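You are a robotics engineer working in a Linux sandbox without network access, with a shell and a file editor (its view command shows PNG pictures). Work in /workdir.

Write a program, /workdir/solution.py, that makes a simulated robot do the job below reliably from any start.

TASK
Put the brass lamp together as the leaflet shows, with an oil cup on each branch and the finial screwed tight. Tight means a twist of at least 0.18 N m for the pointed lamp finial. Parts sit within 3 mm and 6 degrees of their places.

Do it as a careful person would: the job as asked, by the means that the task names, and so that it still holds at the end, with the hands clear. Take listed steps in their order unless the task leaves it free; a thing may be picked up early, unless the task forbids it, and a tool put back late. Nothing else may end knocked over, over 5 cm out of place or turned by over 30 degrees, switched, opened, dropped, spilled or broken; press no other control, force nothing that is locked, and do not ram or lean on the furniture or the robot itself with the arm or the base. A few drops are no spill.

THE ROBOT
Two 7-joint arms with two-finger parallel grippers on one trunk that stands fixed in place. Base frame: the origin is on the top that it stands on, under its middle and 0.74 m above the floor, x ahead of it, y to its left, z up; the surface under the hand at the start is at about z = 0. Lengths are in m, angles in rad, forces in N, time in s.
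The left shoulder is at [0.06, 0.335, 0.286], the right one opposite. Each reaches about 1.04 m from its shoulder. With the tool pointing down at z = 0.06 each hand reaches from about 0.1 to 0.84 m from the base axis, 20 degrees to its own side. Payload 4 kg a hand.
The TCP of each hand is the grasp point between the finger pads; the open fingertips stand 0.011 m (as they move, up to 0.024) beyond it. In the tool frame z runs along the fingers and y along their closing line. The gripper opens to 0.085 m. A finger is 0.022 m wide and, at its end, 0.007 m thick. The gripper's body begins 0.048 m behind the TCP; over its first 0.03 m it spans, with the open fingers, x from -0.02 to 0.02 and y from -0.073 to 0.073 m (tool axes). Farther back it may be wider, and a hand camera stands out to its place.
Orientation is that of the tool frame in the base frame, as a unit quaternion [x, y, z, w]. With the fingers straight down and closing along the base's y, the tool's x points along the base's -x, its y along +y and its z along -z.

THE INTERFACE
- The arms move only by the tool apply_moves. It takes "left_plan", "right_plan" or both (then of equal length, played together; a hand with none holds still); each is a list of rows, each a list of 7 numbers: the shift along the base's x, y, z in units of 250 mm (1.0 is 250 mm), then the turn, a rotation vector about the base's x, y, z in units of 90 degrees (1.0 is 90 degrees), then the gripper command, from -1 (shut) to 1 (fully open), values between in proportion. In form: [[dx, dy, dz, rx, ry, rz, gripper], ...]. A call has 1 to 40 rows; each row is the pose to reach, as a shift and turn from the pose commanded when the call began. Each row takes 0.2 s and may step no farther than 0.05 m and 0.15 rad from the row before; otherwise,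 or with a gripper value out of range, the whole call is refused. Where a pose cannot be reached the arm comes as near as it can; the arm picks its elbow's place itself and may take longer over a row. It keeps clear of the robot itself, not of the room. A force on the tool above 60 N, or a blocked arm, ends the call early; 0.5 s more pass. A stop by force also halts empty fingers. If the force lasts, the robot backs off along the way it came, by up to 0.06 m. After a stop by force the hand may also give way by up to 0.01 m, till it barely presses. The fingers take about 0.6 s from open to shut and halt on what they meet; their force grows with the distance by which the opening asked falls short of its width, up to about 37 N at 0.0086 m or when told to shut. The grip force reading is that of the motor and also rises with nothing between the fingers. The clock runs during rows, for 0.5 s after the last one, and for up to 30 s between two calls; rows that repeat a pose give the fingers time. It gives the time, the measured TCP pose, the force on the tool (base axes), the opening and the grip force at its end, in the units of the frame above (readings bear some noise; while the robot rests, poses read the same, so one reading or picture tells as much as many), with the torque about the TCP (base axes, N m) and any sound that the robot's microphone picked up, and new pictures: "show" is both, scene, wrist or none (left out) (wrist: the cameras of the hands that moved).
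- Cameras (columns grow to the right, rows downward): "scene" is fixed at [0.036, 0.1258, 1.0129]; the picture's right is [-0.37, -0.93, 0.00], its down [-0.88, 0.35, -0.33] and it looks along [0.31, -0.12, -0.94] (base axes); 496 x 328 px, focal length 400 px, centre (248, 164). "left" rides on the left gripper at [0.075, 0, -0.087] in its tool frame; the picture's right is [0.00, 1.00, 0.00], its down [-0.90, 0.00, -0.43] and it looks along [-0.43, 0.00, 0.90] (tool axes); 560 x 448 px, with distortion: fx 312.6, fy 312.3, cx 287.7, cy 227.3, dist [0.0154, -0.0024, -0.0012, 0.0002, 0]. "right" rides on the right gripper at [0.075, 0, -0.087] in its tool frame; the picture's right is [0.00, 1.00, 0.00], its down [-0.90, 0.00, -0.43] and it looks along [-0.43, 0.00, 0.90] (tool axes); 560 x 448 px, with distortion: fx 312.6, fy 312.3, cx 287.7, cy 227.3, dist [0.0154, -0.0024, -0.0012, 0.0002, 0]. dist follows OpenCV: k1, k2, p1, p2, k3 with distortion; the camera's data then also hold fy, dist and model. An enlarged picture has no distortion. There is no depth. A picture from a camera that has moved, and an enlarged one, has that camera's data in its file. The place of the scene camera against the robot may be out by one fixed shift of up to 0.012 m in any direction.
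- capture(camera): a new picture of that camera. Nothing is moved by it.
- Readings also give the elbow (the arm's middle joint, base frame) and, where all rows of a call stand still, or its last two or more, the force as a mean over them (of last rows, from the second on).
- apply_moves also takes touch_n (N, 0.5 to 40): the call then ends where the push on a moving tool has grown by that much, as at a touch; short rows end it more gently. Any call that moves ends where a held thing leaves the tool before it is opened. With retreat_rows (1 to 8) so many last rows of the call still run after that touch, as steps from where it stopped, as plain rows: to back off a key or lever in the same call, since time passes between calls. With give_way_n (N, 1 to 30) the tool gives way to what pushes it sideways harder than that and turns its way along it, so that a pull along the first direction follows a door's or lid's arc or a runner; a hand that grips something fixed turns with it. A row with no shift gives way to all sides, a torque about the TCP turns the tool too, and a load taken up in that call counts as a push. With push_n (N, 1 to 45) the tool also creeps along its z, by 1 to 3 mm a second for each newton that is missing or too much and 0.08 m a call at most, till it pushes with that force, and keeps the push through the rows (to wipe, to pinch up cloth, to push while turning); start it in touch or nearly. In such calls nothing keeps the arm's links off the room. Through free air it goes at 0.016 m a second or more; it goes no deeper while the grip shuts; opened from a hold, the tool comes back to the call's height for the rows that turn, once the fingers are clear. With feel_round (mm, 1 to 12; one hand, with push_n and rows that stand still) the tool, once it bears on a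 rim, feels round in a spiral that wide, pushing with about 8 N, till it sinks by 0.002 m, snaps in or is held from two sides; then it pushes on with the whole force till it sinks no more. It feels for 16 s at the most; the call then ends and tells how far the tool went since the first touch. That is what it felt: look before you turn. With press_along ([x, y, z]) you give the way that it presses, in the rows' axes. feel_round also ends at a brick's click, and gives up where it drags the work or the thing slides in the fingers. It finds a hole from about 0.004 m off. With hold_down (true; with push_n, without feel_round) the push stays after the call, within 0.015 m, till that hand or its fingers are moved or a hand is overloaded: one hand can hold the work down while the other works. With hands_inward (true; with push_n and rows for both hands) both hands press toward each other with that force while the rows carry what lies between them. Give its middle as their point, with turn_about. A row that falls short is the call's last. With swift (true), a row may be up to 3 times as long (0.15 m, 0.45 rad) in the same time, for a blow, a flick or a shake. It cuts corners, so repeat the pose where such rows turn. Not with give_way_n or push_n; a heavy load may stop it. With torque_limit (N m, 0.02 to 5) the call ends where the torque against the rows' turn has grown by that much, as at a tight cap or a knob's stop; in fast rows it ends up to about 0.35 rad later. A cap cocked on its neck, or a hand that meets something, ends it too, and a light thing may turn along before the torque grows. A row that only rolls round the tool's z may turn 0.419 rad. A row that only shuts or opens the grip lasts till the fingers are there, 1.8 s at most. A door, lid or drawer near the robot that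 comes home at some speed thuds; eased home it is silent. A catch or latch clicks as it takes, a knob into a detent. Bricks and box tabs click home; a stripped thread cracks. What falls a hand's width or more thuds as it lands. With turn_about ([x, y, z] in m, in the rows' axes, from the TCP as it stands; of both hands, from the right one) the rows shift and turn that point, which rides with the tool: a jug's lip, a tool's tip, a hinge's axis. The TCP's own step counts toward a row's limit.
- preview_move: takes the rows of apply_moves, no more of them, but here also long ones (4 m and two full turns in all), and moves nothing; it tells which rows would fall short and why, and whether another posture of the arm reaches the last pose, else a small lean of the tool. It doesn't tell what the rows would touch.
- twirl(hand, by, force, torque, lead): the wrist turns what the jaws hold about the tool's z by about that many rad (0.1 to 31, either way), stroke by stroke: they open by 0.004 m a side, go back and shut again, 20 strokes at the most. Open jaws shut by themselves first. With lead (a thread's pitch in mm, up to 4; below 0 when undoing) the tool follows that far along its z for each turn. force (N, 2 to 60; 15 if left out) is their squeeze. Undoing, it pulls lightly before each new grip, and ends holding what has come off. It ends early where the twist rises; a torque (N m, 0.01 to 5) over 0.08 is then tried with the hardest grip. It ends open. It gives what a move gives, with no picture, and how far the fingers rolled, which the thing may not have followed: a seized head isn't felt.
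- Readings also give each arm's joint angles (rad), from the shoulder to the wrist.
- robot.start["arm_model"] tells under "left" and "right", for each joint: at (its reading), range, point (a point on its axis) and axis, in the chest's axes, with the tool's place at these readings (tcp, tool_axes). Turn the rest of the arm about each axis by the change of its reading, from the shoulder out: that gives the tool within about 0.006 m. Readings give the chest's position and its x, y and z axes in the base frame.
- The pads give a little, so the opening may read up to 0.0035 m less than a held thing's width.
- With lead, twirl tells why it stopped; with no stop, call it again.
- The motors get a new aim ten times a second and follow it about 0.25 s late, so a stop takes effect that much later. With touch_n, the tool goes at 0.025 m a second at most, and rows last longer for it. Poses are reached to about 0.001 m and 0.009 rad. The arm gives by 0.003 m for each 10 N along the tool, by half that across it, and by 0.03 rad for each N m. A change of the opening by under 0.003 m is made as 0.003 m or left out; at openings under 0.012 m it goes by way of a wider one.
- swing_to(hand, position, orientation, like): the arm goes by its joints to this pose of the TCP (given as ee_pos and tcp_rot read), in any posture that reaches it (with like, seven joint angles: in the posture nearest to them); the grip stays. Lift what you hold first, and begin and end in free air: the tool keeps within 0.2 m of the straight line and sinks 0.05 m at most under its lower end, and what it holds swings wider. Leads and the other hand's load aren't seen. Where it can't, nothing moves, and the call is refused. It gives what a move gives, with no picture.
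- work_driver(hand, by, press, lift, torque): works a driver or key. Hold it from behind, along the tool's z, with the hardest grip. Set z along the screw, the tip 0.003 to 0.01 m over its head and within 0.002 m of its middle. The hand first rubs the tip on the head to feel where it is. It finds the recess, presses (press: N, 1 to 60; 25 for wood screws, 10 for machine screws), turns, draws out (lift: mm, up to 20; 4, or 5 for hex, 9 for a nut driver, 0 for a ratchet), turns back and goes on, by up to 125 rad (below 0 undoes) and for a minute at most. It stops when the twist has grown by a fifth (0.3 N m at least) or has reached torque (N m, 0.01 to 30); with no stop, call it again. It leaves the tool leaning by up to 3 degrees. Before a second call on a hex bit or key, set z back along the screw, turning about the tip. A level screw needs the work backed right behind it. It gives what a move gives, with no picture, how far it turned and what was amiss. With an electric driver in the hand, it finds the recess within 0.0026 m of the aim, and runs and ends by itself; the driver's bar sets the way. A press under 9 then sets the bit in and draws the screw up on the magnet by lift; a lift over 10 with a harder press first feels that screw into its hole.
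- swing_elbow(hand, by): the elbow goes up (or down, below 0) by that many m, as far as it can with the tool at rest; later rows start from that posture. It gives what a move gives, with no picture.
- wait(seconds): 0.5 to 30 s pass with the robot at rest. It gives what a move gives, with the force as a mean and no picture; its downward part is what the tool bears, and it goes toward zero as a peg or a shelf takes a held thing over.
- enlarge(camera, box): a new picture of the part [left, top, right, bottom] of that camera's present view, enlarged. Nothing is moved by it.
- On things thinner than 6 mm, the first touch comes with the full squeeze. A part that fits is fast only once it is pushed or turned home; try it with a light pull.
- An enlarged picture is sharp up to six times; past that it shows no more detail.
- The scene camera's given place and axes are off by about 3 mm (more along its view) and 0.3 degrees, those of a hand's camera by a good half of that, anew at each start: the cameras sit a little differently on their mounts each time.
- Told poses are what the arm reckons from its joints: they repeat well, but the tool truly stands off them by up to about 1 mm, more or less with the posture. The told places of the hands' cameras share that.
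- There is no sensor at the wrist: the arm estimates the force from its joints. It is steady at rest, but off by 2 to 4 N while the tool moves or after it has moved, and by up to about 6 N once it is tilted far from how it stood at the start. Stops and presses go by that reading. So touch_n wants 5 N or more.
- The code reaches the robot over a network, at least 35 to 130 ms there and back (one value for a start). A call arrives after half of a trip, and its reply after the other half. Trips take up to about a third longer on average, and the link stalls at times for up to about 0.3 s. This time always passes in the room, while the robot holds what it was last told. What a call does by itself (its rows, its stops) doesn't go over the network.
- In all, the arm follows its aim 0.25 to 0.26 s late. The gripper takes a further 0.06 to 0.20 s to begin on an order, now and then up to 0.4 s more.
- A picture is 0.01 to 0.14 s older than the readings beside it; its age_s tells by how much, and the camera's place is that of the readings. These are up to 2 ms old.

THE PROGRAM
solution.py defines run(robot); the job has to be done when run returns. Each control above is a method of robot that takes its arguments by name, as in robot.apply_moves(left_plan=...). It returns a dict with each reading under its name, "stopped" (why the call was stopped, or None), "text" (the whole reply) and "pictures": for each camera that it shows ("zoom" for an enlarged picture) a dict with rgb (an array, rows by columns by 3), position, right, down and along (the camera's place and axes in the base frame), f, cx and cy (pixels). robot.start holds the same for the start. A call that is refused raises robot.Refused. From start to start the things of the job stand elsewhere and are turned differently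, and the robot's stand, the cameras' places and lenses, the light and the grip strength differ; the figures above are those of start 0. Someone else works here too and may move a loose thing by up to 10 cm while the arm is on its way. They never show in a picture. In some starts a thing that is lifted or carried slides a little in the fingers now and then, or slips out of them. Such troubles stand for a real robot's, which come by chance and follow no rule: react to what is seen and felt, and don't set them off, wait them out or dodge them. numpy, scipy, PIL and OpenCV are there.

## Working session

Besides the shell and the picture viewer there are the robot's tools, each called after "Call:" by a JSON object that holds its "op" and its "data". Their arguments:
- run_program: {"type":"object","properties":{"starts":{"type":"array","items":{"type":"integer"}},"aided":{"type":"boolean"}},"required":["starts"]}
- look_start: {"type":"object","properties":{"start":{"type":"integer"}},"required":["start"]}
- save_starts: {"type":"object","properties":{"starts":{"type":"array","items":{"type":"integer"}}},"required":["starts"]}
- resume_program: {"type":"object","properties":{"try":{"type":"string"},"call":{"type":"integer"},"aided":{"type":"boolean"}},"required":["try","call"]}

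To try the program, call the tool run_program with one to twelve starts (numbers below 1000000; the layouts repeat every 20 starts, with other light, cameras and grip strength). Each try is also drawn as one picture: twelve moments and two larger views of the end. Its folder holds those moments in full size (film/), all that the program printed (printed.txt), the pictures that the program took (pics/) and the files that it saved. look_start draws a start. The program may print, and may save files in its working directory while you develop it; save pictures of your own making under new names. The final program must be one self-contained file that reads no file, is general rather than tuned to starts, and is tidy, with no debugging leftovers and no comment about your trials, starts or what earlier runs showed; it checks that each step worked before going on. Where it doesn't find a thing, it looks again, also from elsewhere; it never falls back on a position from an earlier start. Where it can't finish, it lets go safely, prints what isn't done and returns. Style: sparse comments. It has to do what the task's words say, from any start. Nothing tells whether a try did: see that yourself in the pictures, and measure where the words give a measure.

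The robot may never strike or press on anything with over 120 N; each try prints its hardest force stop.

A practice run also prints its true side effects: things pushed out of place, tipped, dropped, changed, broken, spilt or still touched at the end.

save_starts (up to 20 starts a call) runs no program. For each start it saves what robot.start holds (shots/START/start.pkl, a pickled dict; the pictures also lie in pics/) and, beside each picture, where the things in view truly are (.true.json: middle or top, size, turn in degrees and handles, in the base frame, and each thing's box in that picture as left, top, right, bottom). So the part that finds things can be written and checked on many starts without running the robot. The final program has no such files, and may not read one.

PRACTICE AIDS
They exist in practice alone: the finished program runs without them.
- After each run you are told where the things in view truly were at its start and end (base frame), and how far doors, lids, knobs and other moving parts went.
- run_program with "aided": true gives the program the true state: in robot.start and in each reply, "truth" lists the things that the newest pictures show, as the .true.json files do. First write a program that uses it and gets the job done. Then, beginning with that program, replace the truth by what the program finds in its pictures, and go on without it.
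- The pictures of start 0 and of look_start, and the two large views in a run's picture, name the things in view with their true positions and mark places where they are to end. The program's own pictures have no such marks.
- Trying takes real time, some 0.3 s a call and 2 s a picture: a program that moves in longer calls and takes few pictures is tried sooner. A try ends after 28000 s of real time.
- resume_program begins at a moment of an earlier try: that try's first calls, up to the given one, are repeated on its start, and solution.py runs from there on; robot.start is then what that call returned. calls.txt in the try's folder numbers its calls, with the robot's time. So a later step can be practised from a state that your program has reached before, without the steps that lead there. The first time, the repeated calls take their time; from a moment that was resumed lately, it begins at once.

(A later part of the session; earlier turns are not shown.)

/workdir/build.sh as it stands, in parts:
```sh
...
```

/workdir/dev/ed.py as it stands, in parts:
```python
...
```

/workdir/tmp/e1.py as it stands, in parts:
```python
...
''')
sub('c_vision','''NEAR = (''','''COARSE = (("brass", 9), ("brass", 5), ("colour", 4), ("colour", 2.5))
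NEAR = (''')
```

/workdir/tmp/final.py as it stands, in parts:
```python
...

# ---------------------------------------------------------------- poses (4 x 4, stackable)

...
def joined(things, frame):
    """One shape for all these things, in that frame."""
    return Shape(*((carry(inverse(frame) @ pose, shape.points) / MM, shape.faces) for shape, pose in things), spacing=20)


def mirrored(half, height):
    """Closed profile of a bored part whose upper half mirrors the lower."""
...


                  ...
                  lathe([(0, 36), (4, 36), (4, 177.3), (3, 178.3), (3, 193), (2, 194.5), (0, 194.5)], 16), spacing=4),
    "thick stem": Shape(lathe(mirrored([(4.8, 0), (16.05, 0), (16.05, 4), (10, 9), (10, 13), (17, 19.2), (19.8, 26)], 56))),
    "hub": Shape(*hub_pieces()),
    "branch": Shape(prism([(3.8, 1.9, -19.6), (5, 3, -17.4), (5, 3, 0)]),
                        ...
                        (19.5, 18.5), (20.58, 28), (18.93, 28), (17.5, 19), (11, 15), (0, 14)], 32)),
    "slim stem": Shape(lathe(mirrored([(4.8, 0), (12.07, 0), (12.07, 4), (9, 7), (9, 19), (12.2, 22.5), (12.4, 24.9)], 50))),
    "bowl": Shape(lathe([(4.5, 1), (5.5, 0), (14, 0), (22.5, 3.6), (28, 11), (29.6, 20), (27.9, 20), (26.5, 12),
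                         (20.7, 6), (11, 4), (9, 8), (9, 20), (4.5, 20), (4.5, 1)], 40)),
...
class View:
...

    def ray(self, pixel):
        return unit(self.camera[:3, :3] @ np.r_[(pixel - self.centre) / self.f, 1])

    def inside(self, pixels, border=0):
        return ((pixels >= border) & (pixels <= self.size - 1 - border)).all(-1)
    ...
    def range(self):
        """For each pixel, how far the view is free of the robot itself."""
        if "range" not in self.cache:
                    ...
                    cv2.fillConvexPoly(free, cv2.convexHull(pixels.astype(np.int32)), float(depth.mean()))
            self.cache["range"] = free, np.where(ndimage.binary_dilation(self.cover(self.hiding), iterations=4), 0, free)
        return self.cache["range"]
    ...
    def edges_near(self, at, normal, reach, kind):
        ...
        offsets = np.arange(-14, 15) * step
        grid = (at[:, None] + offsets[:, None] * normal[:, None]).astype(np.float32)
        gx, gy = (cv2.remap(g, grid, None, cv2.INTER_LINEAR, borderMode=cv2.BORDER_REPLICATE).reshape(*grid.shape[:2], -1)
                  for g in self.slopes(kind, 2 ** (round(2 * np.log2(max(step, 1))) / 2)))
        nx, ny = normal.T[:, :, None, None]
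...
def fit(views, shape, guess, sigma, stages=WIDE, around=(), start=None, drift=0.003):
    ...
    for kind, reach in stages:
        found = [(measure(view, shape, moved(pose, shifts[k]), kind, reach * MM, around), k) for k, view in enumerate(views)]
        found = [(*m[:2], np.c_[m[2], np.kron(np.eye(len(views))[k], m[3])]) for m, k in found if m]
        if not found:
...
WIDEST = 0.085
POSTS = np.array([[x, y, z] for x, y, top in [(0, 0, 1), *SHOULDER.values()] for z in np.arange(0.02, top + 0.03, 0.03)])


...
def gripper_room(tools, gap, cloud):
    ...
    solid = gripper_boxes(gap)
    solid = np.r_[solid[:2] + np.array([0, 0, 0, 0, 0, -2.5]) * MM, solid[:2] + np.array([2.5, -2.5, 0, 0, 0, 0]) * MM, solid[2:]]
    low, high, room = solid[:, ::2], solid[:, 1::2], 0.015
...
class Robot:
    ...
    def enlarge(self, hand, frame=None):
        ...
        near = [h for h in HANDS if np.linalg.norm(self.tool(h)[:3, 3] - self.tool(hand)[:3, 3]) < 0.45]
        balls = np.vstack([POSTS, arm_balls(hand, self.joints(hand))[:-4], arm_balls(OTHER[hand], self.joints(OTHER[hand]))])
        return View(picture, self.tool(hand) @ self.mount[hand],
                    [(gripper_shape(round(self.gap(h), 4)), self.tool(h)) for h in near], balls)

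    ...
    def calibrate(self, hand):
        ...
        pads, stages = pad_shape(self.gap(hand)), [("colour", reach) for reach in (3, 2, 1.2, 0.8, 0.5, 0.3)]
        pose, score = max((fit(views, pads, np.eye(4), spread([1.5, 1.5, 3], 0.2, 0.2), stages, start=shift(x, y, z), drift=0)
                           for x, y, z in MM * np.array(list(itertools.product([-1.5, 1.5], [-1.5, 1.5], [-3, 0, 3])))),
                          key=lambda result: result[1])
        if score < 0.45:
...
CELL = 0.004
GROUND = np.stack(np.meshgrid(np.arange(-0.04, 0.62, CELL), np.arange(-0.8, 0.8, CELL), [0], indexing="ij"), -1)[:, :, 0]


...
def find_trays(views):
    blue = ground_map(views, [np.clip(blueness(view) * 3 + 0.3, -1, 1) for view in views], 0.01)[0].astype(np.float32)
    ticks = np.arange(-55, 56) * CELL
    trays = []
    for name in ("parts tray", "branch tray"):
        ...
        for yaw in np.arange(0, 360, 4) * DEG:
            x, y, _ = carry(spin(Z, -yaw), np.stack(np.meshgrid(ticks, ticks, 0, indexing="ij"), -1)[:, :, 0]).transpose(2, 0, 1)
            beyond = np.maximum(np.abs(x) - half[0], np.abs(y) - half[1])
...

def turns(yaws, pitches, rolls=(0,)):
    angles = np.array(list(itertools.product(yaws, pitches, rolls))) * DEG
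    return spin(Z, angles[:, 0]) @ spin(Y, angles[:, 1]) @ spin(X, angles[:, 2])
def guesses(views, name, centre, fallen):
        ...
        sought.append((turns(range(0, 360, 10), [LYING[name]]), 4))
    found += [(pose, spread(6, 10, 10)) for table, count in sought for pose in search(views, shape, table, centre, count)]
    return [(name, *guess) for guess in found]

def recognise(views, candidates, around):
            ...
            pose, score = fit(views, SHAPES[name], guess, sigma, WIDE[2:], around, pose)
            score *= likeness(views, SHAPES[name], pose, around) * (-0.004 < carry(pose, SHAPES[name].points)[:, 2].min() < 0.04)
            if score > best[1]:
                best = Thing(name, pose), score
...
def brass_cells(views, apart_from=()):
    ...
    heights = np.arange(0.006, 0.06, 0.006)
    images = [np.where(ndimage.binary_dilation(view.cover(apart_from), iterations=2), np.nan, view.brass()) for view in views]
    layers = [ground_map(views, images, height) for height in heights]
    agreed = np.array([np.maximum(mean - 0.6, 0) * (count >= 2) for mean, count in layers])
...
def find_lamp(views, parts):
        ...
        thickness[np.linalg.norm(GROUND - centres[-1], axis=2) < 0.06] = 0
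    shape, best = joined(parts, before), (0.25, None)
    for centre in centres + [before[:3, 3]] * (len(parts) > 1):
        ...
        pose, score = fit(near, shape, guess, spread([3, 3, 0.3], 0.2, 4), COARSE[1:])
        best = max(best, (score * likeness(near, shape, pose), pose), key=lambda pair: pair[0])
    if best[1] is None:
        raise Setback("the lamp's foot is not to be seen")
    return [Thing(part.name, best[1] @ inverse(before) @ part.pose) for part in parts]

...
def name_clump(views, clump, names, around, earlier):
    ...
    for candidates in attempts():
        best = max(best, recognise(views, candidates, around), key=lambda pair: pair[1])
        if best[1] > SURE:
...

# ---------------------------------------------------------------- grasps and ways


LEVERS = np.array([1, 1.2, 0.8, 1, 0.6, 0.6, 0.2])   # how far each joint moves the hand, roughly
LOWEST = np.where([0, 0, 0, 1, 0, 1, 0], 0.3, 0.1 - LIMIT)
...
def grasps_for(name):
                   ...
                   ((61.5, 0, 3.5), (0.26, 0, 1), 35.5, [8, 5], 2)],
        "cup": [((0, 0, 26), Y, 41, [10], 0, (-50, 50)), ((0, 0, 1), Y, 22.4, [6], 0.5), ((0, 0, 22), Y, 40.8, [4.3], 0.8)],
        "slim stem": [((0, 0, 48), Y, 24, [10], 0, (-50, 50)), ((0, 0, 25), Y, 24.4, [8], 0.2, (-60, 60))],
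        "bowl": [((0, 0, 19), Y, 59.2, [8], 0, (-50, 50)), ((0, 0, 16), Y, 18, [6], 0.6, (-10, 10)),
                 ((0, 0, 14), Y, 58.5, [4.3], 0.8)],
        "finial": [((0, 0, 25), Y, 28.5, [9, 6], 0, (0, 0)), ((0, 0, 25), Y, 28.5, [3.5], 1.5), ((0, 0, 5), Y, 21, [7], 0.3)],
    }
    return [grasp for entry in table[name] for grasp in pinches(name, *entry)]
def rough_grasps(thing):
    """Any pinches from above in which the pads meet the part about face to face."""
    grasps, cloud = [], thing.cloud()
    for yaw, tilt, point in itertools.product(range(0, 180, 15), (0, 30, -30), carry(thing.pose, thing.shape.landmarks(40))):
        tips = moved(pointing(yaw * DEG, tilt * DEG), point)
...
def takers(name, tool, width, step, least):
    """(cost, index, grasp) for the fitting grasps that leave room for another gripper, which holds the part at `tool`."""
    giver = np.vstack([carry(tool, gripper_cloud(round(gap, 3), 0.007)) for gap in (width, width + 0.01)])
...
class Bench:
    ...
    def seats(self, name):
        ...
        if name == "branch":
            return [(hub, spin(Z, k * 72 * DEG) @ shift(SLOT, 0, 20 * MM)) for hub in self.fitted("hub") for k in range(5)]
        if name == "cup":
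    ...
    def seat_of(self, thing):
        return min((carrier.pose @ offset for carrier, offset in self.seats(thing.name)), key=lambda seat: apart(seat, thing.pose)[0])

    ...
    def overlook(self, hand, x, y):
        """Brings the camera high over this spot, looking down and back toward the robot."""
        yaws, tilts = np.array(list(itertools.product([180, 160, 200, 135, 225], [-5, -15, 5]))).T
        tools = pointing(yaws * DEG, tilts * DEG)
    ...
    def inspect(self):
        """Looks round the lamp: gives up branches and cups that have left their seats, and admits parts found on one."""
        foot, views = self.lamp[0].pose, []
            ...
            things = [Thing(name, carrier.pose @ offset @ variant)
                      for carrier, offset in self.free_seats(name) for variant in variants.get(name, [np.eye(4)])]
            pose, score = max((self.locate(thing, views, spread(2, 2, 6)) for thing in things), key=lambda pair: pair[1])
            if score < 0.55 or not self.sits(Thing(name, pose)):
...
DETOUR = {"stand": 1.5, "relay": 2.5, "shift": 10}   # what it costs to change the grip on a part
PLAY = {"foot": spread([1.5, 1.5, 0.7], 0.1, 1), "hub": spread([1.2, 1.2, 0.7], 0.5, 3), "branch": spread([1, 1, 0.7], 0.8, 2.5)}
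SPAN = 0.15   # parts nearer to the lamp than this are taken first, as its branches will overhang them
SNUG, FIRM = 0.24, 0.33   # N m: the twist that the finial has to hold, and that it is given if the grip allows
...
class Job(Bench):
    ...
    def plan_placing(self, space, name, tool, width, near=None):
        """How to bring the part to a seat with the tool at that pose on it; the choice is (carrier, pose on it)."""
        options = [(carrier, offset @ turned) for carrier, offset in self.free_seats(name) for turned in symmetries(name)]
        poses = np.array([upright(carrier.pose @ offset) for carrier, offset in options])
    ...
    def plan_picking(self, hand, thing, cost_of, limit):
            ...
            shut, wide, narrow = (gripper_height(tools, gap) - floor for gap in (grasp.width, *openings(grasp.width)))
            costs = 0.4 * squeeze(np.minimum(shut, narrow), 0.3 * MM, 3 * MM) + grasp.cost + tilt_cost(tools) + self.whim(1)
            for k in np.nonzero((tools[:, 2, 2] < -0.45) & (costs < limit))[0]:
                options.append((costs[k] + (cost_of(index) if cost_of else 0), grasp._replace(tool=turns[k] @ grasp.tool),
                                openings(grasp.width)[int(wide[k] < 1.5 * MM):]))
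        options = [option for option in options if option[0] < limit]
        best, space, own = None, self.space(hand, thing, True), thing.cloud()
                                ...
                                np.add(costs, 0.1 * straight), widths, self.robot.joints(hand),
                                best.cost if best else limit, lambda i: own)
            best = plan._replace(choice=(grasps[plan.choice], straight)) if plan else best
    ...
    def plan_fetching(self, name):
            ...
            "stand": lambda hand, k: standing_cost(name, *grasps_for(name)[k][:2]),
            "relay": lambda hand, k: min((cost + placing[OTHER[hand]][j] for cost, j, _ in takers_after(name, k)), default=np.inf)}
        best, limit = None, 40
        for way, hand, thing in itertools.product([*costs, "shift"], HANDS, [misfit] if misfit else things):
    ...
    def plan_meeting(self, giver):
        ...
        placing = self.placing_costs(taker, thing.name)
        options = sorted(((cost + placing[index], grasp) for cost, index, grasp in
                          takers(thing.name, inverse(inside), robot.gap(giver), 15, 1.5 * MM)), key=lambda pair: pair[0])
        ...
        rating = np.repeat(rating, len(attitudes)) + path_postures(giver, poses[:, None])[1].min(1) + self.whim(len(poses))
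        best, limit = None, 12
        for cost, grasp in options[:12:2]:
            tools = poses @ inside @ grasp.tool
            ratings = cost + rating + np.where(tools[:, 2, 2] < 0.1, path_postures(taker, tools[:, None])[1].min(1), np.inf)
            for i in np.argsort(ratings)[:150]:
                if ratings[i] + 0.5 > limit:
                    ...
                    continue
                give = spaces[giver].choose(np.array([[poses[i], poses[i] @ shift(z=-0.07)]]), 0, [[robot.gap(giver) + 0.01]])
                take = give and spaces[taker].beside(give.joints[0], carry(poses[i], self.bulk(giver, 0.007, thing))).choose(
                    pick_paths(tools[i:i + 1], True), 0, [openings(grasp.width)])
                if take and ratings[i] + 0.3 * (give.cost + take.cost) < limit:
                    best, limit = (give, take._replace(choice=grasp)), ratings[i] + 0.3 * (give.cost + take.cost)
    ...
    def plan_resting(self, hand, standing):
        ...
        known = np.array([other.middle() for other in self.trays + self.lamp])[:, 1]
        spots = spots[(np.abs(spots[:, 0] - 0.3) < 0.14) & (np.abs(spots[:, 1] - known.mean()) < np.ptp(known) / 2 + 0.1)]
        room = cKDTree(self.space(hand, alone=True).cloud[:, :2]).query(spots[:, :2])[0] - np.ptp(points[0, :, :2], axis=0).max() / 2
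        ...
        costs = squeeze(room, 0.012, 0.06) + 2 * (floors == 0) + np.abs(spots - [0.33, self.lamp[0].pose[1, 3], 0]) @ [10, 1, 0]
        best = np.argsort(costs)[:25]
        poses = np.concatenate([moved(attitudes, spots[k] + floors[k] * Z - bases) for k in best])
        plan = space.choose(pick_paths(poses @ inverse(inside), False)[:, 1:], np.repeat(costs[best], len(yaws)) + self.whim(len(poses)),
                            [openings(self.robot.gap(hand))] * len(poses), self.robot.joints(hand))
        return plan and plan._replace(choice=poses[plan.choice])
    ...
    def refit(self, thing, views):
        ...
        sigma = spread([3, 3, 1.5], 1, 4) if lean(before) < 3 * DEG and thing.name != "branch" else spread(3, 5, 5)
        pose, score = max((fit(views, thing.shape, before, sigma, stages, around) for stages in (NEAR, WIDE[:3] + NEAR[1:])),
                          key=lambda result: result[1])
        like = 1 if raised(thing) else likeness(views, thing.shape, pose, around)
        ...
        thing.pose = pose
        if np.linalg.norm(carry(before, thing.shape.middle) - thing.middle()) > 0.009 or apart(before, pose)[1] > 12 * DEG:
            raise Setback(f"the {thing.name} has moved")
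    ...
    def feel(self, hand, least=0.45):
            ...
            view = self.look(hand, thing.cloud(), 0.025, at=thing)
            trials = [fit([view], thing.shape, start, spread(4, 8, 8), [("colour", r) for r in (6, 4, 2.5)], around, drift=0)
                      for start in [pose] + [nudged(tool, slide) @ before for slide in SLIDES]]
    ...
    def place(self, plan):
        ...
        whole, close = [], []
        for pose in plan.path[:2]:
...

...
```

```bash
cd /workdir && cat > tmp/e2.py <<'E'
import sys; sys.path.insert(0,'/workdir/dev')
from ed import *
sub('a_geom','''    return Shape(*((carry(inverse(frame) @ pose, shape.points) / MM, shape.faces) for shape, pose in things), spacing=20)''',
'''    pieces = [(carry(inverse(frame) @ pose, shape.points) / MM, shape.faces) for shape, pose in things]
    return Shape(*pieces, spacing=20)''')
sub('b_parts','def mirrored(','# ---------------------------------------------------------------- the parts\n\ndef mirrored(')
sub('b_parts','(10, 13), (17, 19.2), (19.8','(10, 13), (17, 19.2),\n                                        (19.8')
sub('b_parts','(9, 19), (12.2, 22.5), (12.4','(9, 19), (12.2, 22.5),\n                                       (12.4')
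sub('c_vision','''    def ray(self, pixel):
        return unit(self.camera[:3, :3] @ np.r_[(pixel - self.centre) / self.f, 1])

''','')
sub('c_vision','''            self.cache["range"] = free, np.where(ndimage.binary_dilation(self.cover(self.hiding), iterations=4), 0, free)''',
'''            grippers = ndimage.binary_dilation(self.cover(self.hiding), iterations=4)
            self.cache["range"] = free, np.where(grippers, 0, free)''')
sub('c_vision','"""For each pixel, how far the view is free of the robot itself."""','"""For each pixel, how far the view is free of the robot itself: without and with its grippers."""')
sub('c_vision','''        grid = (at[:, None] + offsets[:, None] * normal[:, None]).astype(np.float32)
        gx, gy = (cv2.remap(g, grid, None, cv2.INTER_LINEAR, borderMode=cv2.BORDER_REPLICATE).reshape(*grid.shape[:2], -1)
                  for g in self.slopes(kind, 2 ** (round(2 * np.log2(max(step, 1))) / 2)))''',
'''        grid = at[:, None] + offsets[:, None] * normal[:, None]
        blur = 2 ** (round(2 * np.log2(max(step, 1))) / 2)
        gx, gy = (sample(slope, grid).reshape(*grid.shape[:2], -1) for slope in self.slopes(kind, blur))''')
sub('c_vision','''        found = [(measure(view, shape, moved(pose, shifts[k]), kind, reach * MM, around), k) for k, view in enumerate(views)]
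        found = [(*m[:2], np.c_[m[2], np.kron(np.eye(len(views))[k], m[3])]) for m, k in found if m]''',
'''        found = [measure(view, shape, moved(pose, off), kind, reach * MM, around) for view, off in zip(views, shifts)]
        found = [(*m[:2], np.c_[m[2], np.kron(np.eye(len(views))[k], m[3])]) for k, m in enumerate(found) if m]''')
sub('d_arm','''POSTS = np.array([[x, y, z] for x, y, top in [(0, 0, 1), *SHOULDER.values()] for z in np.arange(0.02, top + 0.03, 0.03)])''',
'''POSTS = np.array([[x, y, z] for x, y, top in [(0, 0, 1), *SHOULDER.values()]
                  for z in np.arange(0.02, top + 0.03, 0.03)])''')
sub('d_arm','''    solid = np.r_[solid[:2] + np.array([0, 0, 0, 0, 0, -2.5]) * MM, solid[:2] + np.array([2.5, -2.5, 0, 0, 0, 0]) * MM, solid[2:]]''',
'''    corners = np.array([[0, 0, 0, 0, 0, -2.5], [2.5, -2.5, 0, 0, 0, 0]]) * MM
    solid = np.r_[solid[:2] + corners[0], solid[:2] + corners[1], solid[2:]]''')
sub('d_arm','''        balls = np.vstack([POSTS, arm_balls(hand, self.joints(hand))[:-4], arm_balls(OTHER[hand], self.joints(OTHER[hand]))])''',
'''        own, other = (arm_balls(h, self.joints(h)) for h in (hand, OTHER[hand]))''')
sub('d_arm','''self.tool(h)) for h in near], balls)''','''self.tool(h)) for h in near], np.r_[POSTS, own[:-4], other])''')
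sub('d_arm','''        pose, score = max((fit(views, pads, np.eye(4), spread([1.5, 1.5, 3], 0.2, 0.2), stages, start=shift(x, y, z), drift=0)
                           for x, y, z in MM * np.array(list(itertools.product([-1.5, 1.5], [-1.5, 1.5], [-3, 0, 3])))),
                          key=lambda result: result[1])''',
'''        pose, score = likeliest(fit(views, pads, np.eye(4), spread([1.5, 1.5, 3], 0.2, 0.2), stages,
                                    start=shift(*offset), drift=0)
                                for offset in MM * combinations([-1.5, 1.5], [-1.5, 1.5], [-3, 0, 3]))''')
sub('a_geom','''# ---------------------------------------------------------------- poses''','''def combinations(*values):
    return np.array(list(itertools.product(*values)))


def likeliest(results):
    """The best of these (result, score)."""
    return max(results, key=lambda result: result[1])


# ---------------------------------------------------------------- poses''')
sub('e_scene','''GROUND = np.stack(np.meshgrid(np.arange(-0.04, 0.62, CELL), np.arange(-0.8, 0.8, CELL), [0], indexing="ij"), -1)[:, :, 0]
''','''

def plane(xs, ys):
    return combinations(xs, ys, [0]).reshape(len(xs), len(ys), 3)


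GROUND = plane(np.arange(-0.04, 0.62, CELL), np.arange(-0.8, 0.8, CELL))
''')
sub('e_scene','''    ticks = np.arange(-55, 56) * CELL
''','''    window = plane(*[np.arange(-55, 56) * CELL] * 2)
''')
sub('e_scene','np.stack(np.meshgrid(ticks, ticks, 0, indexing="ij"), -1)[:, :, 0]','window')
sub('e_scene','''def turns(yaws, pitches, rolls=(0,)):
    angles = np.array(list(itertools.product(yaws, pitches, rolls))) * DEG''','''def turns(yaws, pitches, rolls=(0,)):
    angles = combinations(yaws, pitches, rolls) * DEG''')
sub('e_scene','''    found += [(pose, spread(6, 10, 10)) for table, count in sought for pose in search(views, shape, table, centre, count)]
''','''    for table, count in sought:
        found += [(pose, spread(6, 10, 10)) for pose in search(views, shape, table, centre, count)]
''')
sub('e_scene','''            score *= likeness(views, SHAPES[name], pose, around) * (-0.004 < carry(pose, SHAPES[name].points)[:, 2].min() < 0.04)
''','''            lowest = carry(pose, SHAPES[name].points)[:, 2].min()
            score *= likeness(views, SHAPES[name], pose, around) * (-0.004 < lowest < 0.04)
''')
sub('e_scene','''np.nan, view.brass()) for view in views]''','''np.nan, view.brass())
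              for view in views]''')
sub('e_scene','''    shape, best = joined(parts, before), (0.25, None)''','''    shape, best = joined(parts, before), (None, 0.25)''')
sub('e_scene','''        best = max(best, (score * likeness(near, shape, pose), pose), key=lambda pair: pair[0])
    if best[1] is None:''','''        best = likeliest([best, (pose, score * likeness(near, shape, pose))])
    if best[0] is None:''')
sub('e_scene','best[1] @ inverse(before) @ part.pose','best[0] @ inverse(before) @ part.pose')
sub('e_scene','max(best, recognise(views, candidates, around), key=lambda pair: pair[1])','likeliest([best, recognise(views, candidates, around)])')
sub('f_plan','22.4, [6], 0.5), ((0, 0, 22)','22.4, [6], 0.5),\n                ((0, 0, 22)')
sub('f_plan','[3.5], 1.5), ((0, 0, 5)','[3.5], 1.5),\n                   ((0, 0, 5)')
sub('f_plan','''    grasps, cloud = [], thing.cloud()
    for yaw, tilt, point in itertools.product(range(0, 180, 15), (0, 30, -30), carry(thing.pose, thing.shape.landmarks(40))):''',
'''    grasps, cloud, points = [], thing.cloud(), carry(thing.pose, thing.shape.landmarks(40))
    for yaw, tilt, point in itertools.product(range(0, 180, 15), (0, 30, -30), points):''')
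sub('f_plan','that leave room for another gripper, which holds the part at `tool`','that leave room for a gripper which holds the part at `tool`')
sub('f_plan','grasps and ways\n\n\n','grasps and ways\n\n')
sub('g_bench','''            return [(hub, spin(Z, k * 72 * DEG) @ shift(SLOT, 0, 20 * MM)) for hub in self.fitted("hub") for k in range(5)]''',
'''            slots = spin(Z, np.arange(0, 360, 72) * DEG) @ shift(SLOT, 0, 20 * MM)
            return [(hub, slot) for hub in self.fitted("hub") for slot in slots]''')
sub('g_bench','''        return min((carrier.pose @ offset for carrier, offset in self.seats(thing.name)), key=lambda seat: apart(seat, thing.pose)[0])''',
'''        seats = [carrier.pose @ offset for carrier, offset in self.seats(thing.name)]
        return min(seats, key=lambda seat: apart(seat, thing.pose)[0])''')
sub('g_bench','gives up branches and cups that have left their seats, and admits parts found on one.','gives up parts that have left their seats, and admits parts found on one.')
sub('g_bench','max((self.locate(thing, views, spread(2, 2, 6)) for thing in things), key=lambda pair: pair[1])','likeliest(self.locate(thing, views, spread(2, 2, 6)) for thing in things)')
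sub('g_bench','np.array(list(itertools.product([180, 160, 200, 135, 225], [-5, -15, 5]))).T','combinations([180, 160, 200, 135, 225], [-5, -15, 5]).T')
sub('h_job','0.5, 3), "branch": spread([1, 1, 0.7], 0.8, 2.5)}','0.5, 3),\n        "branch": spread([1, 1, 0.7], 0.8, 2.5)}')
sub('h_job','for carrier, offset in self.free_seats(name) for turned in symmetries(name)]','for carrier, offset in self.free_seats(name)\n                   for turned in symmetries(name)]')
sub('h_job','''            costs = 0.4 * squeeze(np.minimum(shut, narrow), 0.3 * MM, 3 * MM) + grasp.cost + tilt_cost(tools) + self.whim(1)
''','''            costs = 0.4 * squeeze(np.minimum(shut, narrow), 0.3 * MM, 3 * MM) + grasp.cost + tilt_cost(tools)
            costs += self.whim(1)
''')
sub('h_job','''                options.append((costs[k] + (cost_of(index) if cost_of else 0), grasp._replace(tool=turns[k] @ grasp.tool),
''','''                options.append((costs[k] + (cost_of(index) if cost_of else 0),
                                grasp._replace(tool=turns[k] @ grasp.tool),
''')
sub('h_job','for cost, j, _ in takers_after(name, k)), default=np.inf)}','for cost, j, _ in takers_after(name, k)),\n                                         default=np.inf)}')
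span('h_job','        options = sorted(((cost + placing[index]','        best, limit = None, 12','''        options = takers(thing.name, inverse(inside), robot.gap(giver), 15, 1.5 * MM)
        options = sorted(((cost + placing[index], grasp) for cost, index, grasp in options), key=lambda pair: pair[0])
        angles = combinations(range(0, 360, 30), (20, 45, 70, 90), range(0, 360, 30)) * DEG
        attitudes = pointing(angles[:, 0], angles[:, 1]) @ spin(Z, angles[:, 2])
        spots = combinations((0.22, 0.33), np.arange(-0.3, 0.31, 0.1), (0.14, 0.21, 0.32))
        from_lamp = np.linalg.norm((spots - self.lamp[0].middle())[:, :2], axis=1)
        poses = np.concatenate([moved(attitudes, spot - carry(attitudes, carry(inside, thing.shape.middle)[None])[:, 0])
                                for spot in spots])
        spaces = {hand: self.space(hand, alone=True) for hand in HANDS}
        rating = np.repeat(4 * spots[:, 2] + 10 * np.maximum(0.2 - from_lamp, 0), len(attitudes))
        rating += path_postures(giver, poses[:, None])[1].min(1) + self.whim(len(poses))
''')
sub('h_job','''            ratings = cost + rating + np.where(tools[:, 2, 2] < 0.1, path_postures(taker, tools[:, None])[1].min(1), np.inf)
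''','''            ratings = cost + rating + path_postures(taker, tools[:, None])[1].min(1)
            ratings[tools[:, 2, 2] >= 0.1] = np.inf
''')
span('h_job','                give = spaces[giver].choose(','                if take and ratings','''                leaving = np.array([[poses[i], poses[i] @ shift(z=-0.07)]])
                give = spaces[giver].choose(leaving, 0, [[robot.gap(giver) + 0.01]])
                space = give and spaces[taker].beside(give.joints[0], carry(poses[i], self.bulk(giver, 0.007, thing)))
                take = give and space.choose(pick_paths(tools[i:i + 1], True), 0, [openings(grasp.width)])
''')
span('h_job','        spots = spots[(np.abs(spots[:, 0] - 0.3)','        best = np.argsort(costs)[:25]','''        spots = spots[(np.abs(spots[:, :2] - [0.3, known.mean()]) < [0.14, np.ptp(known) / 2 + 0.1]).all(1)]
        room = cKDTree(self.space(hand, alone=True).cloud[:, :2]).query(spots[:, :2])[0]
        floors = self.floor(spots)
        costs = squeeze(room - np.ptp(points[0, :, :2], axis=0).max() / 2, 0.012, 0.06) + 2 * (floors == 0)
        costs += np.abs(spots - [0.33, self.lamp[0].pose[1, 3], 0]) @ [10, 1, 0]
''')
sub('h_job','''[:, 1:], np.repeat(costs[best], len(yaws)) + self.whim(len(poses)),''','''[:, 1:],
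                            np.repeat(costs[best], len(yaws)) + self.whim(len(poses)),''')
sub('h_job','''        pose, score = max((fit(views, thing.shape, before, sigma, stages, around) for stages in (NEAR, WIDE[:3] + NEAR[1:])),
                          key=lambda result: result[1])''','''        pose, score = likeliest(fit(views, thing.shape, before, sigma, stages, around)
                                for stages in (NEAR, WIDE[:3] + NEAR[1:]))''')
sub('h_job','''        if np.linalg.norm(carry(before, thing.shape.middle) - thing.middle()) > 0.009 or apart(before, pose)[1] > 12 * DEG:''',
'''        if (apart(*(T @ shift(*thing.shape.middle) for T in (before, pose))) > (0.009, 12 * DEG)).any():''')
sub('h_job','''            trials = [fit([view], thing.shape, start, spread(4, 8, 8), [("colour", r) for r in (6, 4, 2.5)], around, drift=0)''',
'''            stages = [("colour", reach) for reach in (6, 4, 2.5)]
            trials = [fit([view], thing.shape, start, spread(4, 8, 8), stages, around, drift=0)''')
sub('h_job','''        mouth = carrier.cloud()[np.linalg.norm(carrier.cloud() - (carrier.pose @ offset)[:3, 3] - entry * Z, axis=1) < 0.055]
''','''        mouth = carrier.cloud()
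        mouth = mouth[np.linalg.norm(mouth - (carrier.pose @ offset)[:3, 3] - entry * Z, axis=1) < 0.055]
''')
sub('h_job','''        plans = [self.plan_picking(hand, finial, lambda k: 0 if grasps_for("finial")[k].fits else np.inf, 10) for hand in HANDS]''',
'''        costs = [0 if grasp.fits else np.inf for grasp in grasps_for("finial")]
        plans = [self.plan_picking(hand, finial, lambda k: costs[k], 10) for hand in HANDS]''')
sub('h_job','''            robot.go(hand, start @ shift(z=sunk) @ spin(Z, heading(inverse(start) @ robot.tool(hand))), opening=plan.opening)''',
'''            roll = heading(inverse(start) @ robot.tool(hand))
            robot.go(hand, start @ shift(z=sunk) @ spin(Z, roll), opening=plan.opening)''')
sub('h_job','''        plan = (centred or thing.name != "finial") and self.plan_placing(self.space(hand), thing.name, tool, robot.gap(hand), robot.joints(hand))''',
'''        plan = None
        if centred or thing.name != "finial":
            plan = self.plan_placing(self.space(hand), thing.name, tool, robot.gap(hand), robot.joints(hand))''')
E
python tmp/e2.py && ./build.sh && python dev/final.py tmp/final.py | tr '\n' ';'; (python tmp/sv.py 022 14 593 > tmp/o1.txt 2>&1 & python dev/mock.py 3 > tmp/o2.txt 2>&1; wait); cat tmp/o1.txt tmp/o2.txt | grep -v '^\[' | cut -c1-200 | tail -7
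```

```text
unused arg plan_picking i 1491;1912 lines;clump 86 [ 0.418 -0.302  0.029] cup 0.8844297528506739
clump 83 [ 0.296 -0.126  0.03 ] cup 0.8987672556848566
clump 75 [ 0.423 -0.047  0.021] finial 0.6062351344638365
clump 41 [ 0.244 -0.138  0.034] slim stem 0.7305228011478359
clump 24 [0.231 0.692 0.052] None 0.0
14.10408878326416 ['branch', 'branch', 'cup', 'cup', 'cup', 'cup', 'cup', 'slim stem', 'bowl', 'finial']
3 OK 92s sw75 huL1 !hub~lef@fetch huR1 brL4 relay brR3 relay brL4 relay brL2 relay cuR0 slR0 boR0 fiL2 rest fiR1
```

```bash
cd /workdir && cat > tmp/e3.py <<'E'
import sys; sys.path.insert(0,'/workdir/dev')
from ed import *
sub('h_job','''    except Setback as setback:
        print(f"Cannot begin: {setback}.")
    finally:
        job.finish()
''','''    except Exception as trouble:
        log("SETBACK", trouble)
        print(f"Stopped: {trouble}.")
    job.finish()
''')
sub('h_job','lambda i: own)','lambda _: own)')
E
python tmp/e3.py && ./build.sh && python dev/final.py tmp/final.py; cp -r src src_023; df -h /workdir | tail -1
```

```text
unused arg plan_picking _ 1491
1911 lines
/dev/vda        252G   11G   71G  13% /
```

Call:
{"op": "run_program", "data": {"starts": [17,18,19,20,23,24,26,28]}}

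```text
start 17: the program ran to its end; ended at 1559 s after 1106 calls; force stops 0; side effects: none; picture: runs/023_start17/film.png
truly, at the start (base frame, m): lamp foot middle [0.276, 0.073, 0.097], turned -168.0 degrees; thick lamp stem middle [0.14, -0.249, 0.028], turned 173.0 degrees; five-slot lamp hub middle [0.248, -0.212, 0.014], turned -90.0 degrees; slim lamp stem middle [0.371, -0.117, 0.029], turned -168.0 degrees; wide oil bowl middle [0.248, -0.312, 0.014], turned -90.0 degrees; lamp branch middle [0.39, 0.446, 0.024], turned -94.0 degrees; small oil cup middle [0.264, -0.129, 0.018], turned 57.0 degrees; lamp branch middle [0.311, 0.411, 0.035], turned 175.0 degrees; small oil cup middle [0.121, -0.138, 0.014], turned 140.0 degrees; lamp branch middle [0.2, 0.295, 0.012], turned -141.0 degrees; small oil cup middle [0.333, -0.332, 0.018], turned -90.0 degrees; lamp branch middle [0.398, 0.257, 0.014], turned 141.0 degrees; small oil cup middle [0.428, -0.241, 0.018], turned -161.0 degrees; lamp branch middle [0.296, 0.322, 0.021], turned -113.0 degrees; small oil cup middle [0.411, -0.057, 0.014], turned -98.0 degrees; pointed lamp finial middle [0.431, -0.303, 0.019], turned 111.0 degrees
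truly, at the end (base frame, m): lamp foot middle [0.276, 0.073, 0.097], turned -168.0 degrees; five-slot lamp hub middle [0.275, 0.074, 0.102], turned -96.0 degrees; slim lamp stem middle [0.276, 0.074, 0.137], turned -135.0 degrees; wide oil bowl middle [0.275, 0.074, 0.172], turned -119.0 degrees; lamp branch middle [0.253, 0.023, 0.113], turned -114.0 degrees; small oil cup middle [0.189, 0.082, 0.136], turned 50.0 degrees; lamp branch middle [0.323, 0.102, 0.113], turned 30.0 degrees; small oil cup middle [0.257, 0.158, 0.136], turned -81.0 degrees; lamp branch middle [0.22, 0.079, 0.113], turned 174.0 degrees; small oil cup middle [0.241, -0.005, 0.136], turned -98.0 degrees; lamp branch middle [0.264, 0.128, 0.113], turned 102.0 degrees; small oil cup middle [0.34, 0.017, 0.136], turned -153.0 degrees; lamp branch middle [0.317, 0.037, 0.113], turned -42.0 degrees; small oil cup middle [0.349, 0.117, 0.136], turned -86.0 degrees; pointed lamp finial middle [0.276, 0.073, 0.209], turned 49.0 degrees; yellow t-shirt middle [0.204, 0.817, 0.028], its own corners (two of the hem, then the upper outer ends) [[0.181, 0.766, 0.001], [0.126, 0.868, 0.002], [0.122, 0.861, 0.002], [0.251, 0.793, 0.001]], the middle of its top edge [0.262, 0.865, 0.005], 19% lying open
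The lamp is together and the finial is tight.

start 18: the program ran to its end; ended at 1348 s after 908 calls; force stops 0; side effects: none; picture: runs/023_start18/film.png
truly, at the start (base frame, m): lamp foot middle [0.302, 0.07, 0.097], turned 60.0 degrees; thick lamp stem middle [0.139, -0.285, 0.028], turned 81.0 degrees; five-slot lamp hub middle [0.248, -0.212, 0.014], turned -90.0 degrees; slim lamp stem middle [0.317, -0.25, 0.029], turned -2.0 degrees; wide oil bowl middle [0.248, -0.312, 0.014], turned -90.0 degrees; lamp branch middle [0.292, 0.457, 0.035], turned -174.0 degrees; small oil cup middle [0.233, -0.138, 0.018], turned -90.0 degrees; lamp branch middle [0.281, 0.365, 0.021], turned -108.0 degrees; small oil cup middle [0.166, -0.208, 0.014], turned 17.0 degrees; lamp branch middle [0.409, 0.342, 0.014], turned 160.0 degrees; small oil cup middle [0.333, -0.332, 0.018], turned -90.0 degrees; lamp branch middle [0.223, 0.358, 0.021], turned -79.0 degrees; small oil cup middle [0.443, -0.264, 0.018], turned 175.0 degrees; lamp branch middle [0.41, 0.399, 0.013], turned 26.0 degrees; small oil cup middle [0.387, -0.291, 0.018], turned 0.0 degrees; pointed lamp finial middle [0.429, -0.097, 0.019], turned -16.0 degrees
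truly, at the end (base frame, m): lamp foot middle [0.302, 0.069, 0.097], turned 60.0 degrees; five-slot lamp hub middle [0.302, 0.07, 0.102], turned -96.0 degrees; slim lamp stem middle [0.302, 0.07, 0.137], turned -16.0 degrees; wide oil bowl middle [0.303, 0.069, 0.172], turned -105.0 degrees; lamp branch middle [0.35, 0.098, 0.113], turned 30.0 degrees; small oil cup middle [0.377, 0.113, 0.136], turned -45.0 degrees; lamp branch middle [0.28, 0.019, 0.113], turned -114.0 degrees; small oil cup middle [0.284, 0.154, 0.136], turned 39.0 degrees; lamp branch middle [0.247, 0.076, 0.113], turned 174.0 degrees; small oil cup middle [0.217, 0.078, 0.136], turned -97.0 degrees; lamp branch middle [0.344, 0.033, 0.113], turned -42.0 degrees; small oil cup middle [0.367, 0.013, 0.136], turned -147.0 degrees; lamp branch middle [0.291, 0.124, 0.113], turned 102.0 degrees; small oil cup middle [0.268, -0.009, 0.136], turned 6.0 degrees; pointed lamp finial middle [0.302, 0.069, 0.209], turned 51.0 degrees
The lamp is together and the finial is tight.

start 19: the program ran to its end; ended at 1642 s after 1176 calls; force stops 0; side effects: none; picture: runs/023_start19/film.png
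truly, at the start (base frame, m): lamp foot middle [0.298, 0.096, 0.097], turned 149.0 degrees; thick lamp stem middle [0.055, -0.082, 0.028], turned 38.0 degrees; five-slot lamp hub middle [0.094, -0.204, 0.01], turned -138.0 degrees; slim lamp stem middle [0.212, -0.079, 0.029], turned 160.0 degrees; wide oil bowl middle [0.198, -0.262, 0.014], turned -90.0 degrees; lamp branch middle [0.155, 0.449, 0.013], turned 159.0 degrees; small oil cup middle [0.283, -0.142, 0.018], turned -90.0 degrees; lamp branch middle [0.217, 0.35, 0.021], turned -57.0 degrees; small oil cup middle [0.283, -0.212, 0.018], turned -90.0 degrees; lamp branch middle [0.371, 0.411, 0.012], turned -43.0 degrees; small oil cup middle [0.283, -0.282, 0.018], turned -90.0 degrees; lamp branch middle [0.352, 0.267, 0.019], turned 143.0 degrees; small oil cup middle [0.354, -0.127, 0.018], turned 3.0 degrees; lamp branch middle [0.251, 0.266, 0.035], turned 179.0 degrees; small oil cup middle [0.368, -0.252, 0.018], turned -90.0 degrees; pointed lamp finial middle [0.312, -0.045, 0.019], turned -162.0 degrees
truly, at the end (base frame, m): lamp foot middle [0.298, 0.096, 0.097], turned 149.0 degrees; thick lamp stem middle [0.298, 0.096, 0.064], turned 87.0 degrees; five-slot lamp hub middle [0.298, 0.096, 0.102], turned -152.0 degrees; wide oil bowl middle [0.298, 0.096, 0.172], turned -90.0 degrees; lamp branch middle [0.337, 0.136, 0.113], turned 46.0 degrees; small oil cup middle [0.358, 0.158, 0.136], turned -43.0 degrees; lamp branch middle [0.348, 0.071, 0.113], turned -26.0 degrees; small oil cup middle [0.213, 0.082, 0.136], turned -81.0 degrees; lamp branch middle [0.29, 0.041, 0.113], turned -98.0 degrees; small oil cup middle [0.258, 0.172, 0.136], turned -123.0 degrees; lamp branch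 middle [0.272, 0.145, 0.113], turned 118.0 degrees; small oil cup middle [0.375, 0.058, 0.136], turned 18.0 degrees; lamp branch middle [0.243, 0.087, 0.113], turned -170.0 degrees; small oil cup middle [0.285, 0.011, 0.136], turned -38.0 degrees; pointed lamp finial middle [0.298, 0.096, 0.209], turned 47.0 degrees
The lamp is together and the finial is tight.

start 20: the program ran to its end; ended at 2109 s after 1506 calls; force stops 0; side effects: none; picture: runs/023_start20/film.png
truly, at the start (base frame, m): lamp foot middle [0.292, 0.084, 0.097], turned 23.0 degrees; thick lamp stem middle [0.234, -0.11, 0.032], turned 169.0 degrees; five-slot lamp hub middle [0.146, -0.201, 0.01], turned 13.0 degrees; slim lamp stem middle [0.346, -0.261, 0.029], turned 150.0 degrees; wide oil bowl middle [0.248, -0.312, 0.014], turned -90.0 degrees; lamp branch middle [0.258, 0.422, 0.021], turned 177.0 degrees; small oil cup middle [0.354, -0.179, 0.018], turned 85.0 degrees; lamp branch middle [0.404, 0.369, 0.026], turned 6.0 degrees; small oil cup middle [0.283, -0.196, 0.018], turned 101.0 degrees; lamp branch middle [0.293, 0.329, 0.013], turned 76.0 degrees; small oil cup middle [0.333, -0.332, 0.018], turned -90.0 degrees; lamp branch middle [0.208, 0.293, 0.019], turned 8.0 degrees; small oil cup middle [0.391, -0.059, 0.014], turned 98.0 degrees; lamp branch middle [0.409, 0.269, 0.014], turned 143.0 degrees; small oil cup middle [0.418, -0.302, 0.018], turned -90.0 degrees; pointed lamp finial middle [0.441, -0.215, 0.019], turned -106.0 degrees
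truly, at the end (base frame, m): lamp foot middle [0.292, 0.084, 0.097], turned 23.0 degrees; five-slot lamp hub middle [0.292, 0.085, 0.102], turned 7.0 degrees; wide oil bowl middle [0.292, 0.084, 0.172], turned -105.0 degrees; lamp branch middle [0.255, 0.126, 0.113], turned 133.0 degrees; small oil cup middle [0.376, 0.068, 0.136], turned 124.0 degrees; lamp branch middle [0.32, 0.133, 0.113], turned 61.0 degrees; small oil cup middle [0.213, 0.049, 0.136], turned 111.0 degrees; lamp branch middle [0.241, 0.062, 0.113], turned -155.0 degrees; small oil cup middle [0.234, 0.148, 0.136], turned -94.0 degrees; lamp branch middle [0.347, 0.074, 0.113], turned -11.0 degrees; small oil cup middle [0.335, 0.16, 0.136], turned 118.0 degrees; lamp branch middle [0.298, 0.029, 0.113], turned -83.0 degrees; small oil cup middle [0.301, -0.001, 0.136], turned -23.0 degrees; pointed lamp finial middle [0.292, 0.084, 0.209], turned -102.0 degrees
The lamp is together and the finial is tight.

start 23: the program ran to its end; ended at 1814 s after 1275 calls; force stops 0; side effects: none; picture: runs/023_start23/film.png
truly, at the start (base frame, m): lamp foot middle [0.381, 0.025, 0.097], turned -178.0 degrees; thick lamp stem middle [0.183, -0.114, 0.028], turned 75.0 degrees; five-slot lamp hub middle [0.14, -0.247, 0.01], turned 1.0 degrees; slim lamp stem middle [0.13, -0.176, 0.025], turned 168.0 degrees; wide oil bowl middle [0.248, -0.312, 0.014], turned -90.0 degrees; lamp branch middle [0.411, 0.444, 0.019], turned -121.0 degrees; small oil cup middle [0.333, -0.192, 0.018], turned -90.0 degrees; lamp branch middle [0.255, 0.364, 0.013], turned -162.0 degrees; small oil cup middle [0.265, -0.119, 0.018], turned -73.0 degrees; lamp branch middle [0.307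, 0.339, 0.035], turned 175.0 degrees; small oil cup middle [0.333, -0.332, 0.018], turned -90.0 degrees; lamp branch middle [0.291, 0.207, 0.018], turned -83.0 degrees; small oil cup middle [0.395, -0.207, 0.018], turned -75.0 degrees; lamp branch middle [0.4, 0.261, 0.014], turned -151.0 degrees; small oil cup middle [0.406, -0.325, 0.018], turned -172.0 degrees; pointed lamp finial middle [0.418, -0.122, 0.031], turned -90.0 degrees
truly, at the end (base frame, m): lamp foot middle [0.381, 0.025, 0.097], turned -178.0 degrees; five-slot lamp hub middle [0.38, 0.025, 0.102], turned 37.0 degrees; wide oil bowl middle [0.381, 0.025, 0.172], turned 46.0 degrees; lamp branch middle [0.379, 0.08, 0.113], turned 91.0 degrees; small oil cup middle [0.298, 0.05, 0.136], turned -62.0 degrees; lamp branch middle [0.348, -0.021, 0.113], turned -125.0 degrees; small oil cup middle [0.462, 0.052, 0.136], turned -34.0 degrees; lamp branch middle [0.433, 0.042, 0.113], turned 19.0 degrees; small oil cup middle [0.379, 0.111, 0.136], turned -14.0 degrees; lamp branch middle [0.413, -0.02, 0.113], turned -53.0 degrees; small oil cup middle [0.431, -0.045, 0.136], turned -102.0 degrees; lamp branch middle [0.327, 0.041, 0.113], turned 163.0 degrees; small oil cup middle [0.33, -0.045, 0.136], turned -159.0 degrees; pointed lamp finial middle [0.381, 0.025, 0.209], turned -76.0 degrees; yellow t-shirt middle [0.204, 0.817, 0.028], its own corners (two of the hem, then the upper outer ends) [[0.181, 0.766, 0.001], [0.126, 0.868, 0.002], [0.122, 0.861, 0.002], [0.251, 0.793, 0.001]], the middle of its top edge [0.262, 0.865, 0.005], 19% lying open
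The lamp is together and the finial is tight.

start 24: the program ran to its end; ended at 1335 s after 911 calls; force stops 0; side effects: none; picture: runs/023_start24/film.png
truly, at the start (base frame, m): lamp foot middle [0.272, -0.129, 0.097], turned -99.0 degrees; thick lamp stem middle [0.232, -0.329, 0.032], turned 25.0 degrees; five-slot lamp hub middle [0.248, -0.412, 0.014], turned -90.0 degrees; slim lamp stem middle [0.354, -0.343, 0.029], turned -179.0 degrees; wide oil bowl middle [0.248, -0.512, 0.014], turned -90.0 degrees; lamp branch middle [0.423, 0.056, 0.026], turned -110.0 degrees; small oil cup middle [0.316, -0.454, 0.018], turned 12.0 degrees; lamp branch middle [0.253, 0.191, 0.021], turned -36.0 degrees; small oil cup middle [0.133, -0.416, 0.014], turned 36.0 degrees; lamp branch middle [0.353, 0.285, 0.009], turned -169.0 degrees; small oil cup middle [0.333, -0.532, 0.018], turned -90.0 degrees; lamp branch middle [0.307, 0.078, 0.035], turned -180.0 degrees; small oil cup middle [0.418, -0.412, 0.018], turned -90.0 degrees; lamp branch middle [0.199, 0.011, 0.009], turned 102.0 degrees; small oil cup middle [0.397, -0.474, 0.018], turned -122.0 degrees; pointed lamp finial middle [0.326, -0.231, 0.014], turned 83.0 degrees
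truly, at the end (base frame, m): lamp foot middle [0.272, -0.129, 0.097], turned -99.0 degrees; thick lamp stem middle [0.272, -0.128, 0.064], turned 23.0 degrees; five-slot lamp hub middle [0.271, -0.129, 0.102], turned -82.0 degrees; slim lamp stem middle [0.272, -0.128, 0.137], turned -179.0 degrees; wide oil bowl middle [0.272, -0.129, 0.172], turned -90.0 degrees; lamp branch middle [0.321, -0.154, 0.113], turned -28.0 degrees; small oil cup middle [0.257, -0.214, 0.136], turned 62.0 degrees; lamp branch middle [0.246, -0.079, 0.113], turned 116.0 degrees; small oil cup middle [0.186, -0.141, 0.136], turned 60.0 degrees; lamp branch middle [0.262, -0.184, 0.113], turned -100.0 degrees; small oil cup middle [0.233, -0.052, 0.136], turned 12.0 degrees; lamp branch middle [0.216, -0.137, 0.113], turned -172.0 degrees; small oil cup middle [0.347, -0.169, 0.136], turned -58.0 degrees; lamp branch middle [0.311, -0.09, 0.113], turned 44.0 degrees; small oil cup middle [0.333, -0.069, 0.136], turned -64.0 degrees; pointed lamp finial middle [0.272, -0.129, 0.209], turned 10.0 degrees
The lamp is together and the finial is tight.

start 26: the program ran to its end; ended at 1584 s after 1125 calls; force stops 0; side effects: none; picture: runs/023_start26/film.png
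truly, at the start (base frame, m): lamp foot middle [0.345, -0.028, 0.097], turned 77.0 degrees; thick lamp stem middle [0.146, -0.333, 0.028], turned 105.0 degrees; five-slot lamp hub middle [0.111, -0.215, 0.01], turned 109.0 degrees; slim lamp stem middle [0.368, -0.217, 0.029], turned 141.0 degrees; wide oil bowl middle [0.248, -0.412, 0.014], turned -90.0 degrees; lamp branch middle [0.423, 0.182, 0.016], turned -91.0 degrees; small oil cup middle [0.257, -0.309, 0.018], turned 5.0 degrees; lamp branch middle [0.371, 0.363, 0.027], turned 103.0 degrees; small oil cup middle [0.34, -0.335, 0.018], turned -11.0 degrees; lamp branch middle [0.225, 0.253, 0.018], turned 146.0 degrees; small oil cup middle [0.333, -0.432, 0.018], turned -90.0 degrees; lamp branch middle [0.216, 0.203, 0.019], turned 4.0 degrees; small oil cup middle [0.409, -0.268, 0.018], turned -5.0 degrees; lamp branch middle [0.394, 0.268, 0.017], turned 28.0 degrees; small oil cup middle [0.428, -0.414, 0.018], turned -73.0 degrees; pointed lamp finial middle [0.205, -0.157, 0.015], turned 105.0 degrees
truly, at the end (base frame, m): lamp foot middle [0.345, -0.028, 0.097], turned 77.0 degrees; thick lamp stem middle [0.345, -0.029, 0.064], turned 135.0 degrees; five-slot lamp hub middle [0.345, -0.028, 0.102], turned 135.0 degrees; wide oil bowl middle [0.345, -0.029, 0.172], turned -106.0 degrees; lamp branch middle [0.384, 0.011, 0.113], turned 45.0 degrees; small oil cup middle [0.306, 0.049, 0.136], turned -20.0 degrees; lamp branch middle [0.29, -0.037, 0.113], turned -171.0 degrees; small oil cup middle [0.259, -0.042, 0.136], turned -18.0 degrees; lamp branch middle [0.336, -0.083, 0.113], turned -99.0 degrees; small oil cup middle [0.406, 0.032, 0.136], turned -91.0 degrees; lamp branch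 middle [0.394, -0.054, 0.113], turned -27.0 degrees; small oil cup middle [0.331, -0.113, 0.136], turned 1.0 degrees; lamp branch middle [0.32, 0.021, 0.113], turned 117.0 degrees; small oil cup middle [0.421, -0.068, 0.136], turned -64.0 degrees; pointed lamp finial middle [0.345, -0.028, 0.209], turned 28.0 degrees; yellow t-shirt middle [0.204, 0.717, 0.028], its own corners (two of the hem, then the upper outer ends) [[0.181, 0.666, 0.001], [0.126, 0.768, 0.002], [0.122, 0.761, 0.002], [0.251, 0.693, 0.001]], the middle of its top edge [0.262, 0.765, 0.005], 19% lying open
The lamp is together and the finial is tight.

start 28: the program ran to its end; ended at 2521 s after 1768 calls; force stops 0; side effects: none; picture: runs/023_start28/film.png
truly, at the start (base frame, m): lamp foot middle [0.374, 0.072, 0.097], turned 102.0 degrees; thick lamp stem middle [0.28, -0.139, 0.032], turned -84.0 degrees; five-slot lamp hub middle [0.236, -0.214, 0.014], turned -102.0 degrees; slim lamp stem middle [0.362, -0.126, 0.029], turned 139.0 degrees; wide oil bowl middle [0.248, -0.312, 0.014], turned -90.0 degrees; lamp branch middle [0.193, 0.197, 0.009], turned -39.0 degrees; small oil cup middle [0.361, -0.187, 0.018], turned 81.0 degrees; lamp branch middle [0.409, 0.47, 0.009], turned 135.0 degrees; small oil cup middle [0.129, -0.182, 0.014], turned -59.0 degrees; lamp branch middle [0.207, 0.352, 0.018], turned 176.0 degrees; small oil cup middle [0.333, -0.332, 0.018], turned -90.0 degrees; lamp branch middle [0.302, 0.285, 0.035], turned 179.0 degrees; small oil cup middle [0.433, -0.232, 0.018], turned 57.0 degrees; lamp branch middle [0.216, 0.428, 0.027], turned 117.0 degrees; small oil cup middle [0.393, -0.31, 0.018], turned 179.0 degrees; pointed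 lamp finial middle [0.425, -0.149, 0.019], turned -62.0 degrees
truly, at the end (base frame, m): lamp foot middle [0.374, 0.072, 0.097], turned 102.0 degrees; five-slot lamp hub middle [0.373, 0.072, 0.102], turned -157.0 degrees; slim lamp stem middle [0.374, 0.072, 0.137], turned 169.0 degrees; wide oil bowl middle [0.373, 0.072, 0.172], turned -45.0 degrees; lamp branch middle [0.361, 0.018, 0.113], turned -103.0 degrees; small oil cup middle [0.447, 0.028, 0.136], turned 77.0 degrees; lamp branch middle [0.317, 0.067, 0.113], turned -175.0 degrees; small oil cup middle [0.339, 0.152, 0.136], turned 69.0 degrees; lamp branch middle [0.421, 0.044, 0.113], turned -31.0 degrees; small oil cup middle [0.287, 0.064, 0.136], turned -85.0 degrees; lamp branch middle [0.415, 0.109, 0.113], turned 41.0 degrees; small oil cup middle [0.354, -0.012, 0.136], turned 103.0 degrees; lamp branch middle [0.351, 0.123, 0.113], turned 113.0 degrees; small oil cup middle [0.438, 0.129, 0.136], turned 161.0 degrees; pointed lamp finial middle [0.374, 0.072, 0.209], turned 58.0 degrees
The lamp is together and the finial is tight.
```

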